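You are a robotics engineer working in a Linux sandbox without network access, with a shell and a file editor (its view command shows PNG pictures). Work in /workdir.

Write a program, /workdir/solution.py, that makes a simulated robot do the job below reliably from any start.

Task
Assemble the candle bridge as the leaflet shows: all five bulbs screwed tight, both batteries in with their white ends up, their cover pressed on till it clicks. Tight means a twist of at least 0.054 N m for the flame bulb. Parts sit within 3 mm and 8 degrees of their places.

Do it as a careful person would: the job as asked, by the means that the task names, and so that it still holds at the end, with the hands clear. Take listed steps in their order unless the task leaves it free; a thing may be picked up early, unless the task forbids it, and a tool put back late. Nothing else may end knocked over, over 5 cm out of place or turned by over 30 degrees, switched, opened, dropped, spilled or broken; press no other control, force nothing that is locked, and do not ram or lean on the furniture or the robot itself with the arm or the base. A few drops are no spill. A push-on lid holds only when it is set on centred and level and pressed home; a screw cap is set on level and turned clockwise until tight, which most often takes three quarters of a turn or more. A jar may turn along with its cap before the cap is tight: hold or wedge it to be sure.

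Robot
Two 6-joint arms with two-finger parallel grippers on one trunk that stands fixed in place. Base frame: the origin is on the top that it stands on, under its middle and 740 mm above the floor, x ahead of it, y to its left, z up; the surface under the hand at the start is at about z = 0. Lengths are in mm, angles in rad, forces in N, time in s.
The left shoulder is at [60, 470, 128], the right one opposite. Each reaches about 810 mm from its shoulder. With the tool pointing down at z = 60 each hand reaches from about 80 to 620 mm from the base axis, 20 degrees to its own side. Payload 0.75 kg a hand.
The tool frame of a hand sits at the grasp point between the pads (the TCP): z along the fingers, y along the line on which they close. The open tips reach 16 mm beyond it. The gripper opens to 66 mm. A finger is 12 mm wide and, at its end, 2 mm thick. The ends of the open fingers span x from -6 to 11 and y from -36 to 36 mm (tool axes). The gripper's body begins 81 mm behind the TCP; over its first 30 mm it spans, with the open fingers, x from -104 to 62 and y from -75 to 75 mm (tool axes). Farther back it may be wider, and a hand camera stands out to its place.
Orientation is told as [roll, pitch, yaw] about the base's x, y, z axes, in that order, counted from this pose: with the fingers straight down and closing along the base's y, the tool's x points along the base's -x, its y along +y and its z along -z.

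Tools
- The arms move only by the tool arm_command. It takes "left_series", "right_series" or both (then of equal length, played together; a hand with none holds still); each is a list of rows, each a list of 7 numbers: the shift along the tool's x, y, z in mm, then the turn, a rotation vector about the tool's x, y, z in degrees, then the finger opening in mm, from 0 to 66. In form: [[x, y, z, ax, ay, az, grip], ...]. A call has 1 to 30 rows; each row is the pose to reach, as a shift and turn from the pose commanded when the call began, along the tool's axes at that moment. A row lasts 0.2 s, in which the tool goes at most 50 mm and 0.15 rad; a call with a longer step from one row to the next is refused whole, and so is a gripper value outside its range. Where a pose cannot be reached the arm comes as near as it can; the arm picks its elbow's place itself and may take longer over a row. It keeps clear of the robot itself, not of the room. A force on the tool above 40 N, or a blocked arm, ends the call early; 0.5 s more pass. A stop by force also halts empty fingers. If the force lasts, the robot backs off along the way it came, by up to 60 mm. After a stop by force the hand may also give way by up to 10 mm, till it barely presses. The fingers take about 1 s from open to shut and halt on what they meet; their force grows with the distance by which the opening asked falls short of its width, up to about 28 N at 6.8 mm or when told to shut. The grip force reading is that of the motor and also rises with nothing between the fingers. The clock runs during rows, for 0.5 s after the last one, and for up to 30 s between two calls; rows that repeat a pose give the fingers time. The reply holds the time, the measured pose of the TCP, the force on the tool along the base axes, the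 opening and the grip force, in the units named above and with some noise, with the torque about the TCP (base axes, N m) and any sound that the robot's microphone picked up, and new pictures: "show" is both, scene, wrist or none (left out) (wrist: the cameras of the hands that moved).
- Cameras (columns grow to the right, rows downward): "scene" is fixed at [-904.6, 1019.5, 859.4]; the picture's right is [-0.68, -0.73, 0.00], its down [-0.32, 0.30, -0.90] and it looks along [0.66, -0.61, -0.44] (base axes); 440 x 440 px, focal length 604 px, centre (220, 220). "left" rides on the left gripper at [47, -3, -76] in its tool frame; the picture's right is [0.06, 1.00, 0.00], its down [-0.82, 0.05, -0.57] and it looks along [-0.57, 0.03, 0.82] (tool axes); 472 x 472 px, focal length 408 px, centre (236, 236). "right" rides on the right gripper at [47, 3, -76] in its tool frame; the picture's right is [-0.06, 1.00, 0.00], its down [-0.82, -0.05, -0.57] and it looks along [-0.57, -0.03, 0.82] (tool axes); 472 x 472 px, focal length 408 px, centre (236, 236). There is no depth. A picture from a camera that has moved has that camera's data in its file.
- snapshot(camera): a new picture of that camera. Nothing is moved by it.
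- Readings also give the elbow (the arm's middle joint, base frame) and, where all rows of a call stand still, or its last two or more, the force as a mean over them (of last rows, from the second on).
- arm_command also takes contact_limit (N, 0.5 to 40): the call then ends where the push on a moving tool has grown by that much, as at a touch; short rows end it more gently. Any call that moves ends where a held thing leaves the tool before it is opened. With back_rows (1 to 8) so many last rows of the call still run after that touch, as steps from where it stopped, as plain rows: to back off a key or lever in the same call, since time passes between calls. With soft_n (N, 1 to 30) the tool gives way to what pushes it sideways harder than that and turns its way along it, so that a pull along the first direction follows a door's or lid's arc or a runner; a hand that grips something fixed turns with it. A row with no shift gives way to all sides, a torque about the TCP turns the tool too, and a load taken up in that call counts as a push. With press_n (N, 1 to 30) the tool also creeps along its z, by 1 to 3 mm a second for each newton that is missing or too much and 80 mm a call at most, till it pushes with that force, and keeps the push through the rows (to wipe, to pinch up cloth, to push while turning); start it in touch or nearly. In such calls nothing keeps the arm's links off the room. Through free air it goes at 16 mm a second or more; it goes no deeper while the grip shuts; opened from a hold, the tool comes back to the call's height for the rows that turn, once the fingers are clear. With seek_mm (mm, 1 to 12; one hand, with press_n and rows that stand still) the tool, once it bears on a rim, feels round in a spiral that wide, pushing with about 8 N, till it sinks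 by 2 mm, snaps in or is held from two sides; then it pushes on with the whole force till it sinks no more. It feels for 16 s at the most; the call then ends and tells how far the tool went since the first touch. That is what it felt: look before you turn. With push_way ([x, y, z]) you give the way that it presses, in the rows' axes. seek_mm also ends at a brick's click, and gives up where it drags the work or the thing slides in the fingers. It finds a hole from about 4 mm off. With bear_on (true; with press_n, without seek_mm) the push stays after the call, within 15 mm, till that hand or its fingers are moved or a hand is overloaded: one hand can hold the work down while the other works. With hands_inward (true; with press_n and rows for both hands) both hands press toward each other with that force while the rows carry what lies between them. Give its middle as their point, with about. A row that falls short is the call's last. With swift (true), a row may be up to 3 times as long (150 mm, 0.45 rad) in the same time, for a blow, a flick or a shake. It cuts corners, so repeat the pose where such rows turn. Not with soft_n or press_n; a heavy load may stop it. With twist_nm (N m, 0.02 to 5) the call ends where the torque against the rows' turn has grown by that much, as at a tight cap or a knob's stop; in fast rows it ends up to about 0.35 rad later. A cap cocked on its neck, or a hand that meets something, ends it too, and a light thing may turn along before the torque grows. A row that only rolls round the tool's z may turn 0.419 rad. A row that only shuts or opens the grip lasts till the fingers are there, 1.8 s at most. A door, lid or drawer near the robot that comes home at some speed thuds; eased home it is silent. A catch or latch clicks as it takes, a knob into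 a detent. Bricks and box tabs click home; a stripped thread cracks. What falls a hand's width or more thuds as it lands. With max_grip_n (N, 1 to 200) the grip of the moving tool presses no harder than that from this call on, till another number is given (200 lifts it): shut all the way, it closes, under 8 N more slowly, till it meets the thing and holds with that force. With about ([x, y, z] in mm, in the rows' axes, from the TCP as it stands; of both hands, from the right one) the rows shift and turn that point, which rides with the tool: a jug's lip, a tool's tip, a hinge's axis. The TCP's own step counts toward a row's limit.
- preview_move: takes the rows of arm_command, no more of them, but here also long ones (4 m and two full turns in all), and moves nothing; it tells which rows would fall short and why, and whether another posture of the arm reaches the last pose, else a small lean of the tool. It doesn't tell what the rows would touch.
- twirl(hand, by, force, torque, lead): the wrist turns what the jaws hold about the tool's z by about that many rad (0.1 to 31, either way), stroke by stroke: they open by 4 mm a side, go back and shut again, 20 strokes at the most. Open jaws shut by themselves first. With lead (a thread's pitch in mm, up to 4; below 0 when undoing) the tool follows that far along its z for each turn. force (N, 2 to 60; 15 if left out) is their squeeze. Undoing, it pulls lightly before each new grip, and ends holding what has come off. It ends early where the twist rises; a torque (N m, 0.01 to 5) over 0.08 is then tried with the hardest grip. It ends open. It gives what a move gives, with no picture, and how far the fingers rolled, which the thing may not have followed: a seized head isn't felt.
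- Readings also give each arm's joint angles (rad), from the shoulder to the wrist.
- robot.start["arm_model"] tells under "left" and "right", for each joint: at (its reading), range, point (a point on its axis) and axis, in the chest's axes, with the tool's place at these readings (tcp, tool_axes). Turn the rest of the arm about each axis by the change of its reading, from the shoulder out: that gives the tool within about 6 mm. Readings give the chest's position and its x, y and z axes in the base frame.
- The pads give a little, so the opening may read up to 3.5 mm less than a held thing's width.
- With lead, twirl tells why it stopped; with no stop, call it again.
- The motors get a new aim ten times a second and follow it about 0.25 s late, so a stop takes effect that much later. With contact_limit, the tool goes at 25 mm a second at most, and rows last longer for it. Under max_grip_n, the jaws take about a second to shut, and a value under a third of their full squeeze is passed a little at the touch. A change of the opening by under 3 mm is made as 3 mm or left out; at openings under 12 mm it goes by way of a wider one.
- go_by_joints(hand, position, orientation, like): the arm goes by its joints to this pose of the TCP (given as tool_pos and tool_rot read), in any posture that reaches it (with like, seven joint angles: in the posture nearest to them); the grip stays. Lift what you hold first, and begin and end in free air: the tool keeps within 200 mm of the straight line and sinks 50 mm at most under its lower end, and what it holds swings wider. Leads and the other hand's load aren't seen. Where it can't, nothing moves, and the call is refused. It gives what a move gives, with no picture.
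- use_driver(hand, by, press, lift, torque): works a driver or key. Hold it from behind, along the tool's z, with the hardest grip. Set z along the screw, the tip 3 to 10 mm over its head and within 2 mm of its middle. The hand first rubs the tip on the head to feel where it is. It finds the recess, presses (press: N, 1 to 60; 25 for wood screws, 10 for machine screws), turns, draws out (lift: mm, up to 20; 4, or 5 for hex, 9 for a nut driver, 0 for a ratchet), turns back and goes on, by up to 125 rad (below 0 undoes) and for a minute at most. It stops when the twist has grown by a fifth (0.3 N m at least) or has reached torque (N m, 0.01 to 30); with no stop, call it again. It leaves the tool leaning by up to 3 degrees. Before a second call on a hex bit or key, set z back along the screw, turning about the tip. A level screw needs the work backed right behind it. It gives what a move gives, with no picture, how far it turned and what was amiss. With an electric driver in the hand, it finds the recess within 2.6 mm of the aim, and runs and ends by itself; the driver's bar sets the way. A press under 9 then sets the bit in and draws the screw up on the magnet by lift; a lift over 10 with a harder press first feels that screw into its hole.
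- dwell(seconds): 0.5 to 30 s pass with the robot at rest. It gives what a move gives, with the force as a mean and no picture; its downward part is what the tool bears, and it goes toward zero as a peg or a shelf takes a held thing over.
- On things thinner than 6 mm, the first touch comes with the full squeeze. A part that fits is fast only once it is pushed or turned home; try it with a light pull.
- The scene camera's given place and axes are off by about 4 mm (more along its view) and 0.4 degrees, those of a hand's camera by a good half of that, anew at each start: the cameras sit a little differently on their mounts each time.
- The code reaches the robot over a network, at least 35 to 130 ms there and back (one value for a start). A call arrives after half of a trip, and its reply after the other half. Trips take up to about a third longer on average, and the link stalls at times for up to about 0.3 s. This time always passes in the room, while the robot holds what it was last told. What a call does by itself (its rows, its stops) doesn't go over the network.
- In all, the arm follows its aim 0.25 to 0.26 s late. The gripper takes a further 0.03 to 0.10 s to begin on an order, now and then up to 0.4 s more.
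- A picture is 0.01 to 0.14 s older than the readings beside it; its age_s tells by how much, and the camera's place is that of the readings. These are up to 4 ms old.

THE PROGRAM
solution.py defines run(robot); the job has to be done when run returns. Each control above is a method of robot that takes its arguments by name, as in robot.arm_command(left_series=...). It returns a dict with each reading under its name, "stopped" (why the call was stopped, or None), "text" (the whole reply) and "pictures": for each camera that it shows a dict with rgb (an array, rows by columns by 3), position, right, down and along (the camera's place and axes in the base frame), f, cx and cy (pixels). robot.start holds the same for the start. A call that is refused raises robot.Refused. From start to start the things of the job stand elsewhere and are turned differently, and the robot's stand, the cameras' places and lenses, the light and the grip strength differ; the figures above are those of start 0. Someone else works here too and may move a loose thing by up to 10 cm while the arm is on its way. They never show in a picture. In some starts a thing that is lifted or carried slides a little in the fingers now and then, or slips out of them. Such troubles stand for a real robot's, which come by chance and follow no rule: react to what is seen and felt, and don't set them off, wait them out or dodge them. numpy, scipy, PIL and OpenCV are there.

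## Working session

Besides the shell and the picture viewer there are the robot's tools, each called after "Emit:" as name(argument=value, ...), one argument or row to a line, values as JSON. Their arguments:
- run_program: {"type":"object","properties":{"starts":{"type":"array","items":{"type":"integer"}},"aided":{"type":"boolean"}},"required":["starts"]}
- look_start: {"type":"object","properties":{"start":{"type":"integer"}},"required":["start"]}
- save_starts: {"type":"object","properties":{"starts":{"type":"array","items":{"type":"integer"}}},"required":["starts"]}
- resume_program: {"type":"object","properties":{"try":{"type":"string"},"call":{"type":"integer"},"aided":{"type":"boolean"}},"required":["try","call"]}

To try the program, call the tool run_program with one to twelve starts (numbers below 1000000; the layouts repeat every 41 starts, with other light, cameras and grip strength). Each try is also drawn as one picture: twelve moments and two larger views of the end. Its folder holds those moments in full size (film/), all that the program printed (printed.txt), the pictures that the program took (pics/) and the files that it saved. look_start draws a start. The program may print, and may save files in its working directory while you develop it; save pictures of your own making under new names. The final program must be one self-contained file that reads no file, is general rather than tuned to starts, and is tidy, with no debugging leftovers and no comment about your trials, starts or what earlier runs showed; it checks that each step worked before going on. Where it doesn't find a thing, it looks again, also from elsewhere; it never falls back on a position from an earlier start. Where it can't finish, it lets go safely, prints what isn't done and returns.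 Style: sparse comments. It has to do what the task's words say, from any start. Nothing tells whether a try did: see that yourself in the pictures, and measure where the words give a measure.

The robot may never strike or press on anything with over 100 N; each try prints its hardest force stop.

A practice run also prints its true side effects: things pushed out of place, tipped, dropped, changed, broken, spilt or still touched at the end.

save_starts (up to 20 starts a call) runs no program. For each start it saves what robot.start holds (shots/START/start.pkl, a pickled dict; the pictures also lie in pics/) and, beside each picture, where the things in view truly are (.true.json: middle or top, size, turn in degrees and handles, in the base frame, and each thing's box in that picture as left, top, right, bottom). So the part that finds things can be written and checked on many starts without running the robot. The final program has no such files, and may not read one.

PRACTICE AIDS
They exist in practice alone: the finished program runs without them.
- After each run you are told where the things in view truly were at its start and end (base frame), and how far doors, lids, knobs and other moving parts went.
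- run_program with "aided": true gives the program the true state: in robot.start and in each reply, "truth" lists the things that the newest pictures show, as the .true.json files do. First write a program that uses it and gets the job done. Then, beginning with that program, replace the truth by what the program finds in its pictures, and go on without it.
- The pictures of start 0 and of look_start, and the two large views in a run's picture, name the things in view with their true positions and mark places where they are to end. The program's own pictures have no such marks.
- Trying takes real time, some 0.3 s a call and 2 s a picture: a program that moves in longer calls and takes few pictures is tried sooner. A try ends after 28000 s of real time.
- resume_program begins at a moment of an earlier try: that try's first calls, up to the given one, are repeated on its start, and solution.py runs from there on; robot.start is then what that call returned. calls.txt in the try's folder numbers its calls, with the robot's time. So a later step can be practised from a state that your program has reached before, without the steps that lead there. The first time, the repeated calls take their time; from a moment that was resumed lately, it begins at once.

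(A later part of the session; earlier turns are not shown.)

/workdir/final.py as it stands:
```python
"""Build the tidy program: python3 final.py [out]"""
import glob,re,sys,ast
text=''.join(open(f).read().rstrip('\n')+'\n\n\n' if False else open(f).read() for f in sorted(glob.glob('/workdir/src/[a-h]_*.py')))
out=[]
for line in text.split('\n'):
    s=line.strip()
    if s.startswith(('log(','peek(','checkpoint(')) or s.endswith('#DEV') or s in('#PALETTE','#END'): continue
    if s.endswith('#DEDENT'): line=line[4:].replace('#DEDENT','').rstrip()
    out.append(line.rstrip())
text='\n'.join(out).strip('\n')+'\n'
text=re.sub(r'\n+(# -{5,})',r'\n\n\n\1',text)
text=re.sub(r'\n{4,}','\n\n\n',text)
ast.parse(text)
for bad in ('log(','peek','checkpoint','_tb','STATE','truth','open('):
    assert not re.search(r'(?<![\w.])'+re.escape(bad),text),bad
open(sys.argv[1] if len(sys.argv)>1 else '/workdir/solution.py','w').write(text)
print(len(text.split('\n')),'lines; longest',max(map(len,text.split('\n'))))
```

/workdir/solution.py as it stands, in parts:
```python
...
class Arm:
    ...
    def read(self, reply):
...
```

```bash
cd /workdir && for s in 622 650; do echo == $s; grep -B7 -A6 "TROUBLE" runs/058_start$s/dbg.txt | cut -c1-175; done; grep -c STALLED runs/058*/dbg.txt | sed 's/.*start//;s/.dbg.txt//' | tr '\n' ' '; grep "HEARD\|NOTE" runs/058*/dbg.txt | grep -v "snap\|NOTE route [3-8]\." | cut -c10-120 | head -20
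```

```text
== 622
    lower [ 0.52 -0.34  0.91  0.12 -0.3  -0.24] [  4.6 -15.4  13.9]
    bridge 0.63 822 [-0.1   0.46  0.38  0.08  0.08 -0.08]
    seen collar 0.75 123 7867 0.81 [ 0.14 -0.52  1.65  0.05 -0.75  0.03]
CHECKPOINT 194
SLOT 7 collar
  pick collar left [178.93 374.06   5.87] up 0.99 lean 10 cost 14.21 score 0.93 178 [-3.65 -0.06  0.69  2.49 -8.45  8.19]
STOP left left hand out of reach, approached as far as the arm can row 5 (row 5: the arm would meet the robot's body; short by 10.0 mm and 0.052 rad) [12.5 -3.6  0.1]
TROUBLE left hand out of reach, approached as far as the arm can follow
  pick collar left [175.28 374.01   6.56] up 1.00 lean 38 cost 9.09 score 0.91 167 [ 0.13  0.12 -0.28  0.53  1.    1.33]
    at [ 0.16  1.04 -0.17  0.1   0.01  0.02] [ 3.4 -2.   7. ]
    grip 37.5 21.1
    load 0.85 328 [-0.23 -0.   -0.3   0.41  0.27  0.39]
    bridge 0.86 413 [ 0.17 -0.13  0.52  0.14 -0.05  0.36]
    load 0.84 323 [ 0.04 -0.03 -0.09  0.11 -0.08  0.01]
== 650
    grip 51.8
    carried [ 4.22  2.43 -4.67  0.   -0.    0.01] 51.8
    bridge 0.87 768 [ 3.39  1.9   1.01 -0.28  0.16  0.44]
  pick battery right [ 392.3  -354.83   33.13] up 1.00 lean 0 cost 2.36 score 0.91 77 [ 1.13  0.32  0.72  0.18  0.08 -1.06]
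    at [-0.65 -0.38  0.14  0.11 -0.24 -0.03] [1.  0.9 6.3]
    grip 13.2 17.3
STOP right stopped in row 7 (right hand): the held thing left the tool; the commanded pose is now the measured one None [ 0.7 -0.9 -0.5]
TROUBLE stopped in row 7 (right hand): the held thing left the tool; the commanded pose is now the measured one follow
lead battery [ 397.08 -353.9    87.48]
  new battery [ 388.87 -327.12   14.96] -0.0 0.94
  pick battery right [ 461.08 -212.43   36.55] up 1.00 lean 0 cost 2.59 score 0.88 76 [ 1.37  1.07 -2.53  0.04 -0.09 -0.96]
    at [ 0.11 -0.03  0.09  0.09 -0.4   0.02] [3.3 0.8 5.6]
    grip 13.0 17.5
    load 0.88 78 [ 1.03 -0.12  4.25  0.72 -0.69 -0.  ]
618:1 622:0 626:0 630:0 634:3 638:0 642:1 646:1 650:0 652:0 start622/dbg.txt:NOTE route 9.54 [14.2, 40.0, 13.1, 37.9]
start630/dbg.txt:NOTE binds
start652/dbg.txt:NOTE binds
```

Emit:
run_program(
  starts=[653,654,655,701,705,709,713,717,721,725],
)

```text
start 653: the program ran to its end; ended at 1226 s after 647 calls; force stops 0; side effects: none; picture: runs/059_start653/film.png
truly, at the start (base frame, mm): candle bridge middle [274.0, 9.0, 64.0], turned 22.0 degrees; candle collar middle [259.0, 235.0, 15.0], turned 146.0 degrees; candle sleeve middle [500.0, 251.0, 32.0], turned -82.0 degrees; candle collar middle [174.0, 397.0, 7.0], turned -167.0 degrees; candle sleeve middle [377.0, 395.0, 32.0], turned -34.0 degrees; candle collar middle [289.0, 319.0, 15.0], turned 86.0 degrees; candle sleeve middle [420.0, 429.0, 32.0], turned -48.0 degrees; candle collar middle [356.0, 340.0, 15.0], turned -24.0 degrees; candle sleeve middle [409.0, 249.0, 32.0], turned 131.0 degrees; candle collar middle [485.0, 479.0, 15.0], turned -123.0 degrees; candle sleeve middle [343.0, 458.0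, 32.0], turned -135.0 degrees; battery middle [505.0, -165.0, 33.0], turned -35.0 degrees; battery middle [318.0, -328.0, 33.0], turned -82.0 degrees; flame bulb middle [255.0, -376.0, 34.0], turned -1.0 degrees; flame bulb middle [371.0, -270.0, 34.0], turned 30.0 degrees; flame bulb middle [565.0, -196.0, 9.0], turned -95.0 degrees
truly, at the end (base frame, mm): candle bridge middle [236.0, -29.0, 64.0], turned -165.0 degrees; candle collar middle [190.0, -73.0, 55.0], turned -64.0 degrees; candle collar middle [244.0, -59.0, 73.0], turned -37.0 degrees; candle sleeve middle [243.0, -58.0, 103.0], turned 141.0 degrees; candle collar middle [298.0, -43.0, 55.0], turned 178.0 degrees; candle sleeve middle [298.0, -43.0, 85.0], turned 31.0 degrees; candle collar middle [136.0, -88.0, 37.0], turned -160.0 degrees; candle sleeve middle [136.0, -88.0, 67.0], turned 64.0 degrees; candle sleeve middle [190.0, -73.0, 85.0], turned 23.0 degrees; flame bulb middle [136.0, -88.0, 109.0], turned -63.0 degrees; flame bulb middle [190.0, -73.0, 127.0], turned 18.0 degrees; flame bulb middle [352.0, -29.0, 109.0], turned -30.0 degrees; battery cover middle [226.0, 6.0, 56.0], turned 15.0 degrees; parts board middle [380.0, 350.0, 12.0], turned -90.0 degrees; parts board middle [380.0, -260.0, 12.0], turned -90.0 degrees
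The candle bridge is assembled.

start 654: the program ran to its end; ended at 1215 s after 635 calls; force stops 0; side effects: none; picture: runs/059_start654/film.png
truly, at the start (base frame, mm): candle bridge middle [351.0, -4.0, 64.0], turned -91.0 degrees; candle collar middle [75.0, 161.0, 7.0], turned 138.0 degrees; candle sleeve middle [332.0, 184.0, 32.0], turned -161.0 degrees; candle collar middle [225.0, 409.0, 13.0], turned 30.0 degrees; candle sleeve middle [395.0, 230.0, 32.0], turned 58.0 degrees; candle sleeve middle [476.0, 270.0, 32.0], turned -29.0 degrees; candle collar middle [412.0, 433.0, 14.0], turned -5.0 degrees; candle sleeve middle [515.0, 408.0, 32.0], turned 177.0 degrees; candle sleeve middle [511.0, 313.0, 32.0], turned 93.0 degrees; battery middle [489.0, -268.0, 33.0], turned -8.0 degrees; battery middle [499.0, -327.0, 33.0], turned -76.0 degrees; flame bulb middle [209.0, -258.0, 26.0], turned 140.0 degrees; flame bulb middle [234.0, -353.0, 34.0], turned -111.0 degrees; flame bulb middle [284.0, -399.0, 34.0], turned -48.0 degrees; flame bulb middle [392.0, -244.0, 34.0], turned -142.0 degrees; flame bulb middle [475.0, -199.0, 34.0], turned 173.0 degrees
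truly, at the end (base frame, mm): candle bridge middle [242.0, -32.0, 64.0], turned -163.0 degrees; candle collar middle [358.0, -30.0, 37.0], turned -119.0 degrees; candle sleeve middle [304.0, -45.0, 85.0], turned -127.0 degrees; candle collar middle [251.0, -61.0, 73.0], turned -174.0 degrees; candle sleeve middle [143.0, -93.0, 67.0], turned 5.0 degrees; candle sleeve middle [197.0, -77.0, 85.0], turned -109.0 degrees; candle collar middle [304.0, -45.0, 55.0], turned 55.0 degrees; candle sleeve middle [358.0, -29.0, 67.0], turned 111.0 degrees; candle collar middle [198.0, -77.0, 55.0], turned -55.0 degrees; candle sleeve middle [251.0, -61.0, 103.0], turned 50.0 degrees; flame bulb middle [304.0, -45.0, 127.0], turned -174.0 degrees; flame bulb middle [251.0, -61.0, 145.0], turned -111.0 degrees; flame bulb middle [197.0, -77.0, 127.0], turned -20.0 degrees; flame bulb middle [143.0, -93.0, 109.0], turned 84.0 degrees; flame bulb middle [358.0, -29.0, 109.0], turned -167.0 degrees; battery cover middle [232.0, 2.0, 56.0], turned 17.0 degrees
Setback: the collar is not where it was.
Setback: the collar is not where it was.
The candle bridge is assembled.

start 655: the program ran to its end; ended at 1251 s after 661 calls; force stops 0; side effects: none; picture: runs/059_start655/film.png
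truly, at the start (base frame, mm): candle bridge middle [215.0, -45.0, 64.0], turned -62.0 degrees; candle collar middle [210.0, 227.0, 15.0], turned -78.0 degrees; candle sleeve middle [443.0, 195.0, 32.0], turned 87.0 degrees; candle collar middle [187.0, 370.0, 15.0], turned 75.0 degrees; candle collar middle [202.0, 154.0, 15.0], turned 109.0 degrees; candle sleeve middle [364.0, 175.0, 32.0], turned -177.0 degrees; candle collar middle [320.0, 165.0, 15.0], turned -90.0 degrees; candle sleeve middle [345.0, 292.0, 32.0], turned -62.0 degrees; candle sleeve middle [401.0, 161.0, 32.0], turned -80.0 degrees; battery middle [462.0, -335.0, 33.0], turned 49.0 degrees; battery middle [301.0, -374.0, 33.0], turned 111.0 degrees; flame bulb middle [224.0, -480.0, 34.0], turned -27.0 degrees; flame bulb middle [175.0, -223.0, 26.0], turned -101.0 degrees; flame bulb middle [281.0, -325.0, 34.0], turned 1.0 degrees; flame bulb middle [455.0, -298.0, 34.0], turned 136.0 degrees; battery cover middle [400.0, -482.0, 22.0], turned -124.0 degrees
truly, at the end (base frame, mm): candle bridge middle [249.0, -97.0, 64.0], turned 14.0 degrees; candle collar middle [350.0, -43.0, 37.0], turned 13.0 degrees; candle sleeve middle [188.0, -82.0, 85.0], turned -12.0 degrees; candle collar middle [241.0, -69.0, 73.0], turned -119.0 degrees; candle sleeve middle [133.0, -95.0, 67.0], turned 160.0 degrees; candle collar middle [187.0, -81.0, 55.0], turned -69.0 degrees; candle sleeve middle [350.0, -43.0, 67.0], turned 156.0 degrees; candle collar middle [133.0, -95.0, 37.0], turned -110.0 degrees; candle sleeve middle [241.0, -68.0, 103.0], turned 102.0 degrees; candle collar middle [296.0, -55.0, 55.0], turned 75.0 degrees; candle sleeve middle [296.0, -55.0, 85.0], turned -105.0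 degrees; flame bulb middle [296.0, -55.0, 127.0], turned -168.0 degrees; flame bulb middle [242.0, -68.0, 145.0], turned 22.0 degrees; flame bulb middle [351.0, -42.0, 109.0], turned -157.0 degrees; flame bulb middle [187.0, -81.0, 127.0], turned -120.0 degrees; flame bulb middle [133.0, -94.0, 109.0], turned -57.0 degrees
The candle bridge is assembled.

start 701: the program ran to its end; ended at 1190 s after 636 calls; force stops 0; side effects: none; picture: runs/059_start701/film.png
truly, at the start (base frame, mm): candle bridge middle [334.0, 12.0, 64.0], turned 165.0 degrees; candle sleeve middle [469.0, 336.0, 32.0], turned 21.0 degrees; candle collar middle [268.0, 207.0, 15.0], turned -12.0 degrees; candle sleeve middle [349.0, 466.0, 11.0], turned -2.0 degrees; candle collar middle [217.0, 277.0, 11.0], turned -14.0 degrees; candle sleeve middle [415.0, 417.0, 32.0], turned 44.0 degrees; candle collar middle [527.0, 340.0, 15.0], turned 127.0 degrees; candle sleeve middle [402.0, 369.0, 32.0], turned -124.0 degrees; candle collar middle [354.0, 223.0, 15.0], turned -167.0 degrees; candle sleeve middle [499.0, 277.0, 32.0], turned -63.0 degrees; battery middle [500.0, -371.0, 33.0], turned 151.0 degrees; battery middle [403.0, -201.0, 33.0], turned -114.0 degrees; flame bulb middle [202.0, -253.0, 26.0], turned -26.0 degrees; flame bulb middle [242.0, -221.0, 34.0], turned 58.0 degrees; flame bulb middle [222.0, -372.0, 26.0], turned -157.0 degrees; flame bulb middle [383.0, -376.0, 34.0], turned 77.0 degrees
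truly, at the end (base frame, mm): candle bridge middle [241.0, -29.0, 64.0], turned -167.0 degrees; candle collar middle [248.0, -59.0, 73.0], turned 44.0 degrees; candle sleeve middle [302.0, -46.0, 85.0], turned -66.0 degrees; candle collar middle [139.0, -84.0, 37.0], turned 88.0 degrees; candle sleeve middle [247.0, -59.0, 103.0], turned 104.0 degrees; candle collar middle [193.0, -71.0, 55.0], turned -159.0 degrees; candle sleeve middle [138.0, -84.0, 67.0], turned 40.0 degrees; candle collar middle [302.0, -47.0, 55.0], turned -158.0 degrees; candle sleeve middle [193.0, -71.0, 85.0], turned -58.0 degrees; candle collar middle [356.0, -34.0, 37.0], turned -41.0 degrees; candle sleeve middle [357.0, -34.0, 67.0], turned -114.0 degrees; flame bulb middle [193.0, -71.0, 127.0], turned 15.0 degrees; flame bulb middle [138.0, -83.0, 109.0], turned -59.0 degrees; flame bulb middle [247.0, -59.0, 145.0], turned -152.0 degrees; flame bulb middle [357.0, -34.0, 109.0], turned 73.0 degrees; flame bulb middle [302.0, -46.0, 127.0], turned 121.0 degrees
Setback: left hand out of reach, approached as far as the arm can.
The candle bridge is assembled.

start 705: the program ran to its end; ended at 1312 s after 683 calls; force stops 0; side effects: none; picture: runs/059_start705/film.png
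truly, at the start (base frame, mm): candle bridge middle [343.0, -16.0, 64.0], turned 10.0 degrees; candle collar middle [262.0, 197.0, 15.0], turned 111.0 degrees; candle sleeve middle [317.0, 176.0, 32.0], turned 161.0 degrees; candle collar middle [233.0, 353.0, 15.0], turned -54.0 degrees; candle sleeve middle [485.0, 340.0, 32.0], turned 92.0 degrees; candle collar middle [218.0, 282.0, 11.0], turned 73.0 degrees; candle sleeve middle [346.0, 412.0, 32.0], turned -94.0 degrees; candle collar middle [510.0, 245.0, 15.0], turned -91.0 degrees; candle sleeve middle [495.0, 463.0, 11.0], turned -176.0 degrees; candle collar middle [403.0, 310.0, 15.0], turned 115.0 degrees; candle sleeve middle [427.0, 396.0, 32.0], turned 28.0 degrees; battery middle [340.0, -354.0, 33.0], turned -32.0 degrees; battery middle [422.0, -390.0, 33.0], turned 70.0 degrees; flame bulb middle [234.0, -227.0, 34.0], turned 175.0 degrees; flame bulb middle [262.0, -323.0, 34.0], turned -40.0 degrees; flame bulb middle [489.0, -419.0, 34.0], turned 111.0 degrees
truly, at the end (base frame, mm): candle bridge middle [233.0, -31.0, 64.0], turned -165.0 degrees; candle collar middle [295.0, -45.0, 55.0], turned -134.0 degrees; candle sleeve middle [133.0, -90.0, 67.0], turned 118.0 degrees; candle collar middle [187.0, -75.0, 55.0], turned 154.0 degrees; candle sleeve middle [350.0, -31.0, 67.0], turned 25.0 degrees; candle collar middle [242.0, -61.0, 73.0], turned -156.0 degrees; candle sleeve middle [187.0, -75.0, 85.0], turned 68.0 degrees; candle collar middle [133.0, -90.0, 37.0], turned -108.0 degrees; candle sleeve middle [241.0, -60.0, 103.0], turned -11.0 degrees; candle collar middle [350.0, -31.0, 37.0], turned -171.0 degrees; candle sleeve middle [295.0, -46.0, 85.0], turned -157.0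 degrees; flame bulb middle [133.0, -90.0, 109.0], turned 40.0 degrees; flame bulb middle [295.0, -46.0, 127.0], turned 6.0 degrees; flame bulb middle [187.0, -75.0, 127.0], turned -29.0 degrees; flame bulb middle [349.0, -31.0, 109.0], turned 130.0 degrees; flame bulb middle [241.0, -60.0, 145.0], turned 164.0 degrees
Setback: the bulb was missed.
The candle bridge is assembled.

start 709: the program ran to its end; ended at 1278 s after 649 calls; force stops 0; side effects: none; picture: runs/059_start709/film.png
truly, at the start (base frame, mm): candle bridge middle [241.0, 32.0, 64.0], turned 126.0 degrees; candle collar middle [245.0, 265.0, 15.0], turned -90.0 degrees; candle sleeve middle [351.0, 183.0, 11.0], turned -180.0 degrees; candle sleeve middle [514.0, 281.0, 11.0], turned -91.0 degrees; candle collar middle [174.0, 245.0, 13.0], turned 57.0 degrees; candle sleeve middle [387.0, 396.0, 32.0], turned -136.0 degrees; candle collar middle [344.0, 479.0, 15.0], turned 23.0 degrees; candle sleeve middle [414.0, 295.0, 32.0], turned -75.0 degrees; candle collar middle [282.0, 380.0, 15.0], turned -100.0 degrees; candle sleeve middle [323.0, 256.0, 32.0], turned -73.0 degrees; battery middle [313.0, -267.0, 33.0], turned -110.0 degrees; flame bulb middle [190.0, -268.0, 34.0], turned 153.0 degrees; flame bulb middle [194.0, -158.0, 34.0], turned -149.0 degrees; flame bulb middle [219.0, -315.0, 34.0], turned 118.0 degrees; flame bulb middle [357.0, -239.0, 34.0], turned 155.0 degrees; flame bulb middle [418.0, -68.0, 9.0], turned -2.0 degrees
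truly, at the end (base frame, mm): candle bridge middle [227.0, -48.0, 64.0], turned -167.0 degrees; candle collar middle [124.0, -103.0, 37.0], turned 49.0 degrees; candle sleeve middle [179.0, -90.0, 85.0], turned 122.0 degrees; candle collar middle [233.0, -78.0, 73.0], turned 121.0 degrees; candle sleeve middle [233.0, -78.0, 103.0], turned -113.0 degrees; candle collar middle [179.0, -90.0, 55.0], turned -114.0 degrees; candle sleeve middle [288.0, -65.0, 85.0], turned 59.0 degrees; candle collar middle [342.0, -53.0, 37.0], turned 70.0 degrees; candle sleeve middle [124.0, -103.0, 67.0], turned -141.0 degrees; candle collar middle [288.0, -66.0, 55.0], turned 69.0 degrees; candle sleeve middle [343.0, -54.0, 67.0], turned 114.0 degrees; flame bulb middle [288.0, -65.0, 127.0], turned 98.0 degrees; flame bulb middle [343.0, -53.0, 109.0], turned 90.0 degrees; flame bulb middle [179.0, -90.0, 127.0], turned 126.0 degrees; flame bulb middle [124.0, -102.0, 109.0], turned 79.0 degrees; flame bulb middle [233.0, -78.0, 145.0], turned -145.0 degrees
The candle bridge is assembled.

start 713: the program ran to its end; ended at 1358 s after 671 calls; force stops 0; side effects: none; picture: runs/059_start713/film.png
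truly, at the start (base frame, mm): candle bridge middle [235.0, -45.0, 64.0], turned 130.0 degrees; candle collar middle [195.0, 165.0, 15.0], turned -90.0 degrees; candle sleeve middle [404.0, 416.0, 11.0], turned -180.0 degrees; candle collar middle [127.0, 195.0, 14.0], turned 72.0 degrees; candle sleeve middle [356.0, 371.0, 32.0], turned 31.0 degrees; candle collar middle [138.0, 305.0, 15.0], turned -69.0 degrees; candle sleeve middle [393.0, 206.0, 32.0], turned 45.0 degrees; candle collar middle [263.0, 181.0, 15.0], turned -156.0 degrees; candle sleeve middle [386.0, 152.0, 32.0], turned -64.0 degrees; candle collar middle [214.0, 278.0, 15.0], turned -124.0 degrees; candle sleeve middle [330.0, 200.0, 32.0], turned 89.0 degrees; battery middle [278.0, -414.0, 33.0], turned 135.0 degrees; battery middle [426.0, -336.0, 33.0], turned 129.0 degrees; flame bulb middle [120.0, -302.0, 9.0], turned -7.0 degrees; flame bulb middle [257.0, -480.0, 34.0], turned 78.0 degrees; flame bulb middle [334.0, -173.0, 9.0], turned 166.0 degrees
truly, at the end (base frame, mm): candle bridge middle [235.0, -36.0, 64.0], turned -164.0 degrees; candle collar middle [351.0, -34.0, 37.0], turned 49.0 degrees; candle sleeve middle [243.0, -64.0, 103.0], turned 80.0 degrees; candle collar middle [189.0, -81.0, 55.0], turned -96.0 degrees; candle sleeve middle [297.0, -49.0, 85.0], turned -119.0 degrees; candle collar middle [243.0, -65.0, 73.0], turned 104.0 degrees; candle sleeve middle [136.0, -96.0, 67.0], turned -12.0 degrees; candle collar middle [136.0, -96.0, 37.0], turned 130.0 degrees; candle collar middle [297.0, -49.0, 55.0], turned 132.0 degrees; candle sleeve middle [190.0, -81.0, 85.0], turned 157.0 degrees; flame bulb middle [351.0, -33.0, 109.0], turned -128.0 degrees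; flame bulb middle [189.0, -80.0, 127.0], turned -142.0 degrees; flame bulb middle [136.0, -96.0, 109.0], turned -3.0 degrees; flame bulb middle [243.0, -65.0, 145.0], turned -71.0 degrees; battery cover middle [225.0, -1.0, 56.0], turned -164.0 degrees; parts board middle [280.0, -360.0, 12.0], turned -90.0 degrees
The candle bridge is assembled.

start 717: the program ran to its end; ended at 1307 s after 680 calls; force stops 0; side effects: none; picture: runs/059_start717/film.png
truly, at the start (base frame, mm): candle bridge middle [361.0, 3.0, 64.0], turned 138.0 degrees; candle collar middle [176.0, 198.0, 7.0], turned -157.0 degrees; candle sleeve middle [513.0, 274.0, 32.0], turned 135.0 degrees; candle collar middle [234.0, 389.0, 15.0], turned -47.0 degrees; candle sleeve middle [370.0, 284.0, 32.0], turned -11.0 degrees; candle collar middle [295.0, 365.0, 15.0], turned -90.0 degrees; candle sleeve middle [501.0, 322.0, 32.0], turned -143.0 degrees; candle collar middle [387.0, 219.0, 15.0], turned -116.0 degrees; candle sleeve middle [350.0, 389.0, 32.0], turned -21.0 degrees; candle collar middle [533.0, 403.0, 14.0], turned 99.0 degrees; candle sleeve middle [342.0, 142.0, 11.0], turned -1.0 degrees; battery middle [480.0, -150.0, 7.0], turned 179.0 degrees; battery middle [337.0, -186.0, 33.0], turned -79.0 degrees; flame bulb middle [267.0, -173.0, 26.0], turned -46.0 degrees; flame bulb middle [255.0, -290.0, 34.0], turned -160.0 degrees; flame bulb middle [220.0, -337.0, 26.0], turned -119.0 degrees
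truly, at the end (base frame, mm): candle bridge middle [246.0, -28.0, 64.0], turned -168.0 degrees; candle collar middle [363.0, -34.0, 37.0], turned -74.0 degrees; candle sleeve middle [143.0, -81.0, 67.0], turned 57.0 degrees; candle collar middle [253.0, -58.0, 73.0], turned 79.0 degrees; candle sleeve middle [308.0, -46.0, 85.0], turned 53.0 degrees; candle collar middle [307.0, -47.0, 55.0], turned 74.0 degrees; candle sleeve middle [362.0, -35.0, 67.0], turned -178.0 degrees; candle collar middle [143.0, -81.0, 37.0], turned 108.0 degrees; candle sleeve middle [198.0, -70.0, 85.0], turned 140.0 degrees; candle collar middle [198.0, -69.0, 55.0], turned 68.0 degrees; candle sleeve middle [253.0, -58.0, 103.0], turned 68.0 degrees; flame bulb middle [362.0, -34.0, 109.0], turned -50.0 degrees; flame bulb middle [307.0, -46.0, 127.0], turned -160.0 degrees; flame bulb middle [253.0, -58.0, 145.0], turned -124.0 degrees; flame bulb middle [198.0, -69.0, 127.0], turned -1.0 degrees; flame bulb middle [143.0, -81.0, 109.0], turned -44.0 degrees
The candle bridge is assembled.

start 721: the program ran to its end; ended at 1291 s after 667 calls; force stops 0; side effects: none; picture: runs/059_start721/film.png
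truly, at the start (base frame, mm): candle bridge middle [233.0, -11.0, 64.0], turned -155.0 degrees; candle collar middle [67.0, 267.0, 7.0], turned -163.0 degrees; candle sleeve middle [408.0, 338.0, 32.0], turned 10.0 degrees; candle collar middle [196.0, 171.0, 15.0], turned 150.0 degrees; candle sleeve middle [329.0, 381.0, 32.0], turned -5.0 degrees; candle collar middle [126.0, 323.0, 13.0], turned -79.0 degrees; candle sleeve middle [326.0, 326.0, 32.0], turned 44.0 degrees; candle collar middle [269.0, 323.0, 15.0], turned 178.0 degrees; candle sleeve middle [271.0, 468.0, 11.0], turned 0.0 degrees; candle collar middle [217.0, 433.0, 14.0], turned 29.0 degrees; candle sleeve middle [379.0, 266.0, 32.0], turned -28.0 degrees; battery middle [408.0, -412.0, 33.0], turned 175.0 degrees; battery middle [399.0, -332.0, 33.0], turned -10.0 degrees; flame bulb middle [194.0, -489.0, 9.0], turned 8.0 degrees; flame bulb middle [180.0, -199.0, 34.0], turned 39.0 degrees; flame bulb middle [246.0, -421.0, 34.0], turned -130.0 degrees
truly, at the end (base frame, mm): candle bridge middle [233.0, -29.0, 64.0], turned -163.0 degrees; candle collar middle [295.0, -42.0, 55.0], turned -44.0 degrees; candle sleeve middle [349.0, -25.0, 67.0], turned 39.0 degrees; candle collar middle [348.0, -26.0, 37.0], turned -149.0 degrees; candle sleeve middle [188.0, -73.0, 85.0], turned 133.0 degrees; candle collar middle [241.0, -58.0, 73.0], turned 88.0 degrees; candle sleeve middle [295.0, -41.0, 85.0], turned -179.0 degrees; candle collar middle [135.0, -90.0, 37.0], turned -63.0 degrees; candle sleeve middle [242.0, -58.0, 103.0], turned -163.0 degrees; candle collar middle [188.0, -74.0, 55.0], turned -159.0 degrees; candle sleeve middle [135.0, -90.0, 67.0], turned -97.0 degrees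; flame bulb middle [242.0, -58.0, 145.0], turned -10.0 degrees; flame bulb middle [134.0, -90.0, 109.0], turned 0.0 degrees; flame bulb middle [188.0, -74.0, 127.0], turned -16.0 degrees; flame bulb middle [295.0, -42.0, 127.0], turned -108.0 degrees; flame bulb middle [349.0, -26.0, 109.0], turned 167.0 degrees
The candle bridge is assembled.

start 725: the program ran to its end; ended at 1241 s after 636 calls; force stops 0; side effects: none; picture: runs/059_start725/film.png
truly, at the start (base frame, mm): candle bridge middle [295.0, -15.0, 64.0], turned 53.0 degrees; candle collar middle [295.0, 215.0, 15.0], turned -90.0 degrees; candle sleeve middle [427.0, 304.0, 32.0], turned -48.0 degrees; candle collar middle [235.0, 196.0, 15.0], turned 123.0 degrees; candle sleeve middle [347.0, 220.0, 32.0], turned 14.0 degrees; candle collar middle [233.0, 284.0, 15.0], turned -42.0 degrees; candle sleeve middle [562.0, 311.0, 11.0], turned 92.0 degrees; candle collar middle [350.0, 329.0, 15.0], turned -5.0 degrees; candle sleeve middle [306.0, 425.0, 32.0], turned 52.0 degrees; candle collar middle [435.0, 421.0, 15.0], turned 16.0 degrees; candle sleeve middle [407.0, 345.0, 32.0], turned 105.0 degrees; battery middle [407.0, -375.0, 33.0], turned -51.0 degrees; battery middle [509.0, -250.0, 33.0], turned 25.0 degrees; flame bulb middle [246.0, -351.0, 34.0], turned 54.0 degrees; flame bulb middle [201.0, -353.0, 26.0], turned -67.0 degrees; flame bulb middle [239.0, -240.0, 34.0], turned 16.0 degrees
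truly, at the end (base frame, mm): candle bridge middle [254.0, -89.0, 64.0], turned 17.0 degrees; candle collar middle [352.0, -27.0, 37.0], turned 99.0 degrees; candle sleeve middle [193.0, -77.0, 85.0], turned 3.0 degrees; candle collar middle [193.0, -77.0, 55.0], turned 5.0 degrees; candle sleeve middle [138.0, -94.0, 67.0], turned 20.0 degrees; candle collar middle [246.0, -61.0, 73.0], turned -174.0 degrees; candle sleeve middle [245.0, -60.0, 103.0], turned -168.0 degrees; candle collar middle [300.0, -44.0, 55.0], turned 178.0 degrees; candle sleeve middle [299.0, -44.0, 85.0], turned 147.0 degrees; candle collar middle [139.0, -94.0, 37.0], turned 10.0 degrees; candle sleeve middle [353.0, -27.0, 67.0], turned 119.0 degrees; flame bulb middle [299.0, -44.0, 127.0], turned 80.0 degrees; flame bulb middle [245.0, -60.0, 145.0], turned -41.0 degrees; flame bulb middle [192.0, -77.0, 127.0], turned 8.0 degrees; flame bulb middle [352.0, -27.0, 109.0], turned -16.0 degrees; flame bulb middle [138.0, -94.0, 109.0], turned 169.0 degrees
The candle bridge is assembled.
```

```bash
cd /workdir && for s in 701 705; do echo == $s; grep -B6 -A6 "TROUBLE" runs/059_start$s/dbg.txt | cut -c1-165; done; grep -c STALLED runs/059*/dbg.txt | sed 's/.*start//;s/.dbg.txt//' | tr '\n' ' '; grep "HEARD\|NOTE" runs/059*/dbg.txt | grep -v "snap\|NOTE route [3-8]\." | cut -c10-120 | head -20
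```

```text
== 701
    seen collar 0.87 112 8307 0.83 [-0.22  0.18  0.73  0.1  -0.46 -0.28]
CHECKPOINT 198
SLOT 7 collar
NOTE route 7.3 [11.6, 35.0, 13.8, 40.0]
  pick collar left [ 78.82 337.25   5.5 ] up 1.00 lean 20 cost 14.67 score 0.94 172 [ 0.17  0.2   1.51 -4.82  2.09  1.64]
STOP left left hand out of reach, approached as far as the arm can row 3 (row 3: the arm would meet the robot's body; short by 4.0 mm and 0.0 rad) [-1.2 -1.3  8. ]
TROUBLE left hand out of reach, approached as far as the arm can nudge
  pick collar left [ 78.99 337.45   7.01] up 1.00 lean 30 cost 10.88 score 0.97 165 [-0.01 -0.29 -0.06  0.    0.01  2.92]
    at [-0.08  0.69 -0.53 -0.4  -0.04  0.24] [-0.3 -3.1  4.8]
    grip 37.8 17.3
    load 0.98 323 [-0.11  0.   -0.25  0.05  0.09 -0.22]
    bridge 0.82 398 [-0.18  0.41 -0.24 -0.05  0.11  0.07]
    load 0.98 322 [-0.01  0.01 -0.   -0.02 -0.05 -0.14]
== 705
    seen bulb 0.69 77 4037 0.78 [ 0.21 -0.96  0.61 -1.27 -0.22 -0.01]
CHECKPOINT 587
SLOT 17 bulb
  pick bulb right [ 366.91 -148.09    9.7 ] up -0.04 lean 90 cost 10.48 score 0.87 123 [ 1.7   3.22  1.3   1.39  0.09 -1.47]
    at [-0.48 -0.86  0.28  0.26  0.1  -0.03] [-1.5 -1.2  5.6]
    grip 0.0 16.3
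TROUBLE the bulb was missed pick
lead bulb [ 368.61 -144.88   11.  ]
  new bulb [437.05 -72.01   9.42] -0.01 0.66
  pick bulb right [437.05 -72.01   9.42] up -0.01 lean -105 cost 11.8 score 0.77 121 [-1.02 -1.39  1.16 -1.61  0.76  0.11]
    at [-0.28 -1.11 -0.48  0.5  -0.44 -0.19] [-11.   -9.2   3.1]
    grip 17.6 18.4
  lay down [ 420.  -365.    17.4] [ 0.28 -0.96  0.  ]
653:0 654:0 655:5 701:0 705:0 709:0 713:0 717:0 721:0 725:0 start655/dbg.txt:NOTE route 10.97 [-8.2, 40.0, 13.9, 38.0]
start709/dbg.txt:NOTE route 9.19 [4.8, 40.0, 12.0, 38.0]
start717/dbg.txt:NOTE route 9.11 [7.7, 40.0, 13.1, 23.9]
start717/dbg.txt:NOTE binds
```

```bash
cd /workdir && grep "SLOT\|STALLED\|pick \|lay down" runs/059_start655/dbg.txt | grep -B2 STALLED | cut -c1-120; n=$(grep -n STALLED runs/059_start655/dbg.txt | head -1 | cut -d: -f1); sed -n "$((n-10)),$((n+52))p" runs/059_start655/dbg.txt | grep -v "seat gap\|down 10" | cut -c1-100
```

```text
SLOT 3 collar
  pick collar left [318.46 168.07  14.2 ] up 1.00 lean -10 cost 6.46 score 0.56 233 [ 0.71 -0.23 -0.3   0.1  -0.06  0.38
    STALLED
    STALLED
    STALLED
--
SLOT 6 collar
  pick collar left [410.74 353.35  14.35] up 1.00 lean 20 cost 8.03 score 0.85 182 [ 0.72 -0.44  0.08 -0.03 -0.05  1.71]
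    STALLED
--
SLOT 11 sleeve
  pick sleeve left [399.37 163.91  32.08] up 1.00 lean -20 cost 3.5 score 0.88 171 [-0.28  0.22  0.26 -0.    0.12  3.67]
    STALLED
    at [ 0.9   0.9  -0.31 -0.14 -0.67 -0.14] [ 2.2 -2.7  6.5]
    grip 37.8 17.3
    load 0.71 376 [ 1.08  0.04 -1.63 -0.06  0.42 -0.69]
    bridge 0.70 297 [ 1.01 -1.03 -0.34 -0.21 -0.23  0.16]
    load 0.71 374 [ 0.05 -0.01 -0.07 -0.07  0.15 -0.63]
    bridge 0.74 290 [ 0.14  0.38  0.36  0.05 -0.03  0.09]
    down 5 [ 1.18 -1.4   1.25 -0.18  0.42  0.07]
    down -4.5 [ 1.49 -2.14  5.97 -0.74  0.44  0.23] [  0.4 -18.   10.2]
    STALLED
    load 0.73 375 [-0.03  0.02 -0.13 -0.6   2.23 -0.19]
    bridge 0.74 317 [ 0.01 -0.17 -0.1  -0.03 -0.02  0.05]
    down 5 [ 0.34  0.24 -1.91  0.94 -0.12  0.13]
    down -4.5 [ 0.21 -1.07  6.73 -0.34 -0.19  0.4 ] [  3.1 -27.7   5.2]
    STALLED
    load 0.74 374 [-0.04  0.02  0.09 -0.21 -0.02 -0.2 ]
    bridge 0.73 281 [-0.08 -0.05  0.06 -0.03  0.01 -0.12]
    down 5 [ 0.26 -0.44  1.88 -0.19  0.1   0.07]
    down -4.5 [ 0.32 -0.81  5.59 -0.74  0.01 -0.23] [  1.8 -23.   11.6]
    STALLED
    load 0.76 370 [-0.03  0.01 -0.23 -0.39  3.63  0.44]
    bridge 0.73 281 [ 0.21  0.01 -0.09  0.01  0.   -0.01]
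    down 5 [-0.6   0.15 -0.71  0.69  0.06  0.26]
    down -4.5 [-0.17 -0.19  4.81  0.12 -0.12 -0.18] [  0.9 -24.8   3.2]
    down -8 [-0.09  0.31 -0.09 -0.14 -0.1   0.02] [  0.5 -17.4   2.5]
    load 0.77 371 [ 0.03  0.01 -0.01  0.05  0.09  0.05]
    lower [ 0.38  0.06 45.58 -0.25 -0.02 -0.36] [-0.6 -4.2  7.2]
    lower [-0.12  0.01 38.05 -0.12  0.08 -0.26] [-0.3 -3.2  7.7]
    lower [-0.04  0.12 28.76 -0.19  0.04 -0.39] [-0.4 -3.7  7.5]
    lower [ 0.28  0.49 18.31  0.06 -0.07 -0.11] [0.3 4.2 3.9]
    lower [ 0.24  0.28  9.72 -0.01 -0.05 -0.21] [ 0.  -4.2  7.2]
    lower [ 0.27 -0.02  2.7  -0.04 -0.13 -0.28] [ 0.3 -7.3 12. ]
    lower [ 0.27  0.03  2.6  -0.1  -0.27 -0.12] [ -0.9 -10.6  15.1]
    bridge 0.49 844 [ 0.69 -0.05  0.23 -0.09  0.1   0.24]
      peek peek_02_bridge.png
    seen collar 0.49 311 12172 0.72 [-1.59  0.45  0.9   0.22 -1.37  0.08]
CHECKPOINT 142
SLOT 4 collar
NOTE route 10.97 [-8.2, 40.0, 13.9, 38.0]
  pick collar left [207.76 229.59  14.16] up 1.00 lean 20 cost 8.12 score 0.93 184 [ 0.18 -0.09  0.6
    at [-0.78  0.54  1.13 -0.17 -0.06 -0.02] [ 0.  -2.3  6.7]
    grip 37.8 17.9
    load 0.88 335 [-0.19  0.01 -0.21  0.04 -1.11  0.32]
    bridge 0.86 270 [-2.    0.55  0.79  0.15  0.16 -0.18]
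    load 0.91 335 [-0.07 -0.02  0.06  0.2  -0.66  0.12]
    bridge 0.85 278 [-0.06  0.13  0.06 -0.02  0.04  0.01]
    down 5 [-0.05 -0.22 -1.05 -0.02  0.17 -0.04]
    down -4.5 [-0.28  0.49 -1.4   0.09  0.26  0.03] [ 12.5 -15.2   4.4]
    down -8 [-0.1   0.29 -1.05  0.02  0.2   0.06] [ 11.4 -13.5   5.1]
    load 0.90 335 [ 0.08  0.04 -0.1  -0.28  0.48  0.25]
    lower [-0.28  0.18 40.03  0.05 -0.1   0.08] [ 5.2 -6.1  6. ]
    lower [ 0.26 -0.27 27.76 -0.08  0.02 -0.02] [ 2.1 -3.6  6.7]
    lower [ 0.29 -0.26 16.07  0.    0.05  0.02] [ 4.1 -2.5  7.1]
    lower [-0.16  0.17  3.96 -0.08  0.05 -0.09] [ 4.6 -4.7  6.7]
```

```bash
cd /workdir && python3 final.py && python3 unused.py solution.py; python3 -c "import solution"; grep -nE "print\(|open\(|DEV|[^.a-z_]log\(|peek|checkpoint|pickle|truth|start [0-9]" solution.py; awk 'length>150{print FILENAME": "FNR": "length}' solution.py; sed -n '/    def screw/,/for _ in range(14)/p;/    def put_away/,/    def tidy_up/p;/    def place(self/,/    def fit(/p;/    def persist/,$p' solution.py
```

```text
2105 lines; longest 159
2063:                print('Setback: %s.' % trouble)
2100:        print('Stopped: %s.' % trouble)
2104:        print('Not fitted: %s.' % ', '.join('%s (%d)' % item for item in left.items()) if left else 'The candle bridge is assembled.')
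solution.py: 998: 159
    def screw(self, arm, slot):
        """Turn the bulb stroke by stroke till the fingers slip on it under a twist well above the one asked for."""
        world = self.world
        arm = min(self.arms, key=lambda one: (plan_strokes(world, one, slot)[2] + 3 * (one is not arm) + 2 * self.goes[one, slot], one is not arm))
        self.goes[arm, slot] += 1
        self.take_turn(arm)

        def centred(T):
            return pose(apply(world.bridge, slot.pose[:3, 3]) + UP * 6.5, T[:3, :3])

        for _ in range(14):
    def put_away(self, arm):
        """Put what the hand holds down in a free place."""
        for aslant in (False, True) if arm.held is not None else ():
            spots = enumerate(resting_sites(self.world, arm.held, arm, aslant))
            costs = {site: site.best(arm.grasp)[0] + 2 * rank for rank, sites in spots for site in sites}
            if min(costs.values(), default=np.inf) < np.inf:
                return self.lay_down(min(costs, key=costs.get))

    def tidy_up(self):
    def place(self, arm, slot):
        """Put the held part in its slot and let go."""
        world = self.world
        spin = Seat(world, arm, slot).best(arm.grasp)[1]
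        if spin is None:
            raise Trouble('the hand cannot get at the place')
        wish = world.bridge @ slot.pose @ arm.grasp.at(spin)
        world.failures.append(wish)
        T = self.insert(arm, slot, wish)
        if slot.part is COVER:
            self.press(arm, T)
        elif slot.part is not BULB:
            self.lower(arm, slot, T)
        world.failures.pop()
        world.seated[slot], arm.held = raised(slot.pose, THREAD * (slot.part is BULB)), None
        if slot.part is BULB:
            self.start_thread(arm, slot)
        self.release(arm, 35 * (slot.part is not BULB or arm.grasp.lean != 0))

    def fit(self, slot):
    def persist(self, step, tries):
        """Repeat a step till it tells that it is done, putting things in order after each mishap."""
        for _ in range(tries):
            try:
                if self.trouble:
                    self.tidy_up()
                self.trouble = None
                if step() is not False:
                    return
            except Trouble as trouble:
                print('Setback: %s.' % trouble)
                self.trouble = trouble
        raise self.trouble or Trouble('no headway')

    def complete(self, slot):
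        world = self.world
        if awkwardness(world.bridge) > 4.5 and self.hauls < 6 and not any(other.part is BULB for other in world.seated):
            with contextlib.suppress(Trouble):
                self.persist(self.haul, 3)
        self.persist(lambda: self.fit(slot), 12)
        self.done.append(slot)

    def assemble(self):
        """Do the leaflet's steps in order. A slot that gives trouble gets a second turn at the end of its step."""
        self.persist(self.survey, 2)
        for _, slots in itertools.groupby(SLOTS, lambda slot: slot.part):
            slots = list(slots)
            for slot in slots:
                with contextlib.suppress(Trouble):
                    self.complete(slot)
            for slot in slots:
                if slot not in self.done:
                    self.complete(slot)

    def finish(self):
        """Let go of everything and take the hands clear."""
        for step in (self.withdraw, self.put_away, self.park):
            for arm in self.arms:
                with contextlib.suppress(Trouble):
                    step(arm)


def run(robot):
    builder = Builder(robot)
    try:
        builder.assemble()
    except Trouble as trouble:
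        print('Stopped: %s.' % trouble)
    finally:
        builder.finish()
        left = collections.Counter(slot.part.name for slot in SLOTS if slot not in builder.done)
        print('Not fitted: %s.' % ', '.join('%s (%d)' % item for item in left.items()) if left else 'The candle bridge is assembled.')
```

```bash
cd /workdir && md5sum solution.py && wc -l solution.py && python3 -c "import ast;ast.parse(open('solution.py').read());print('ok')" && grep -n "open(\|pickle\|dbg\|truth" solution.py | head; df -h . | tail -1; ls runs | tail -5
```

```text
3aa2229bf79891137ae1c2a4740198ad  solution.py
2104 solution.py
ok
/dev/vda        252G   31G   51G  38% /
059_start709
059_start713
059_start717
059_start721
059_start725
```

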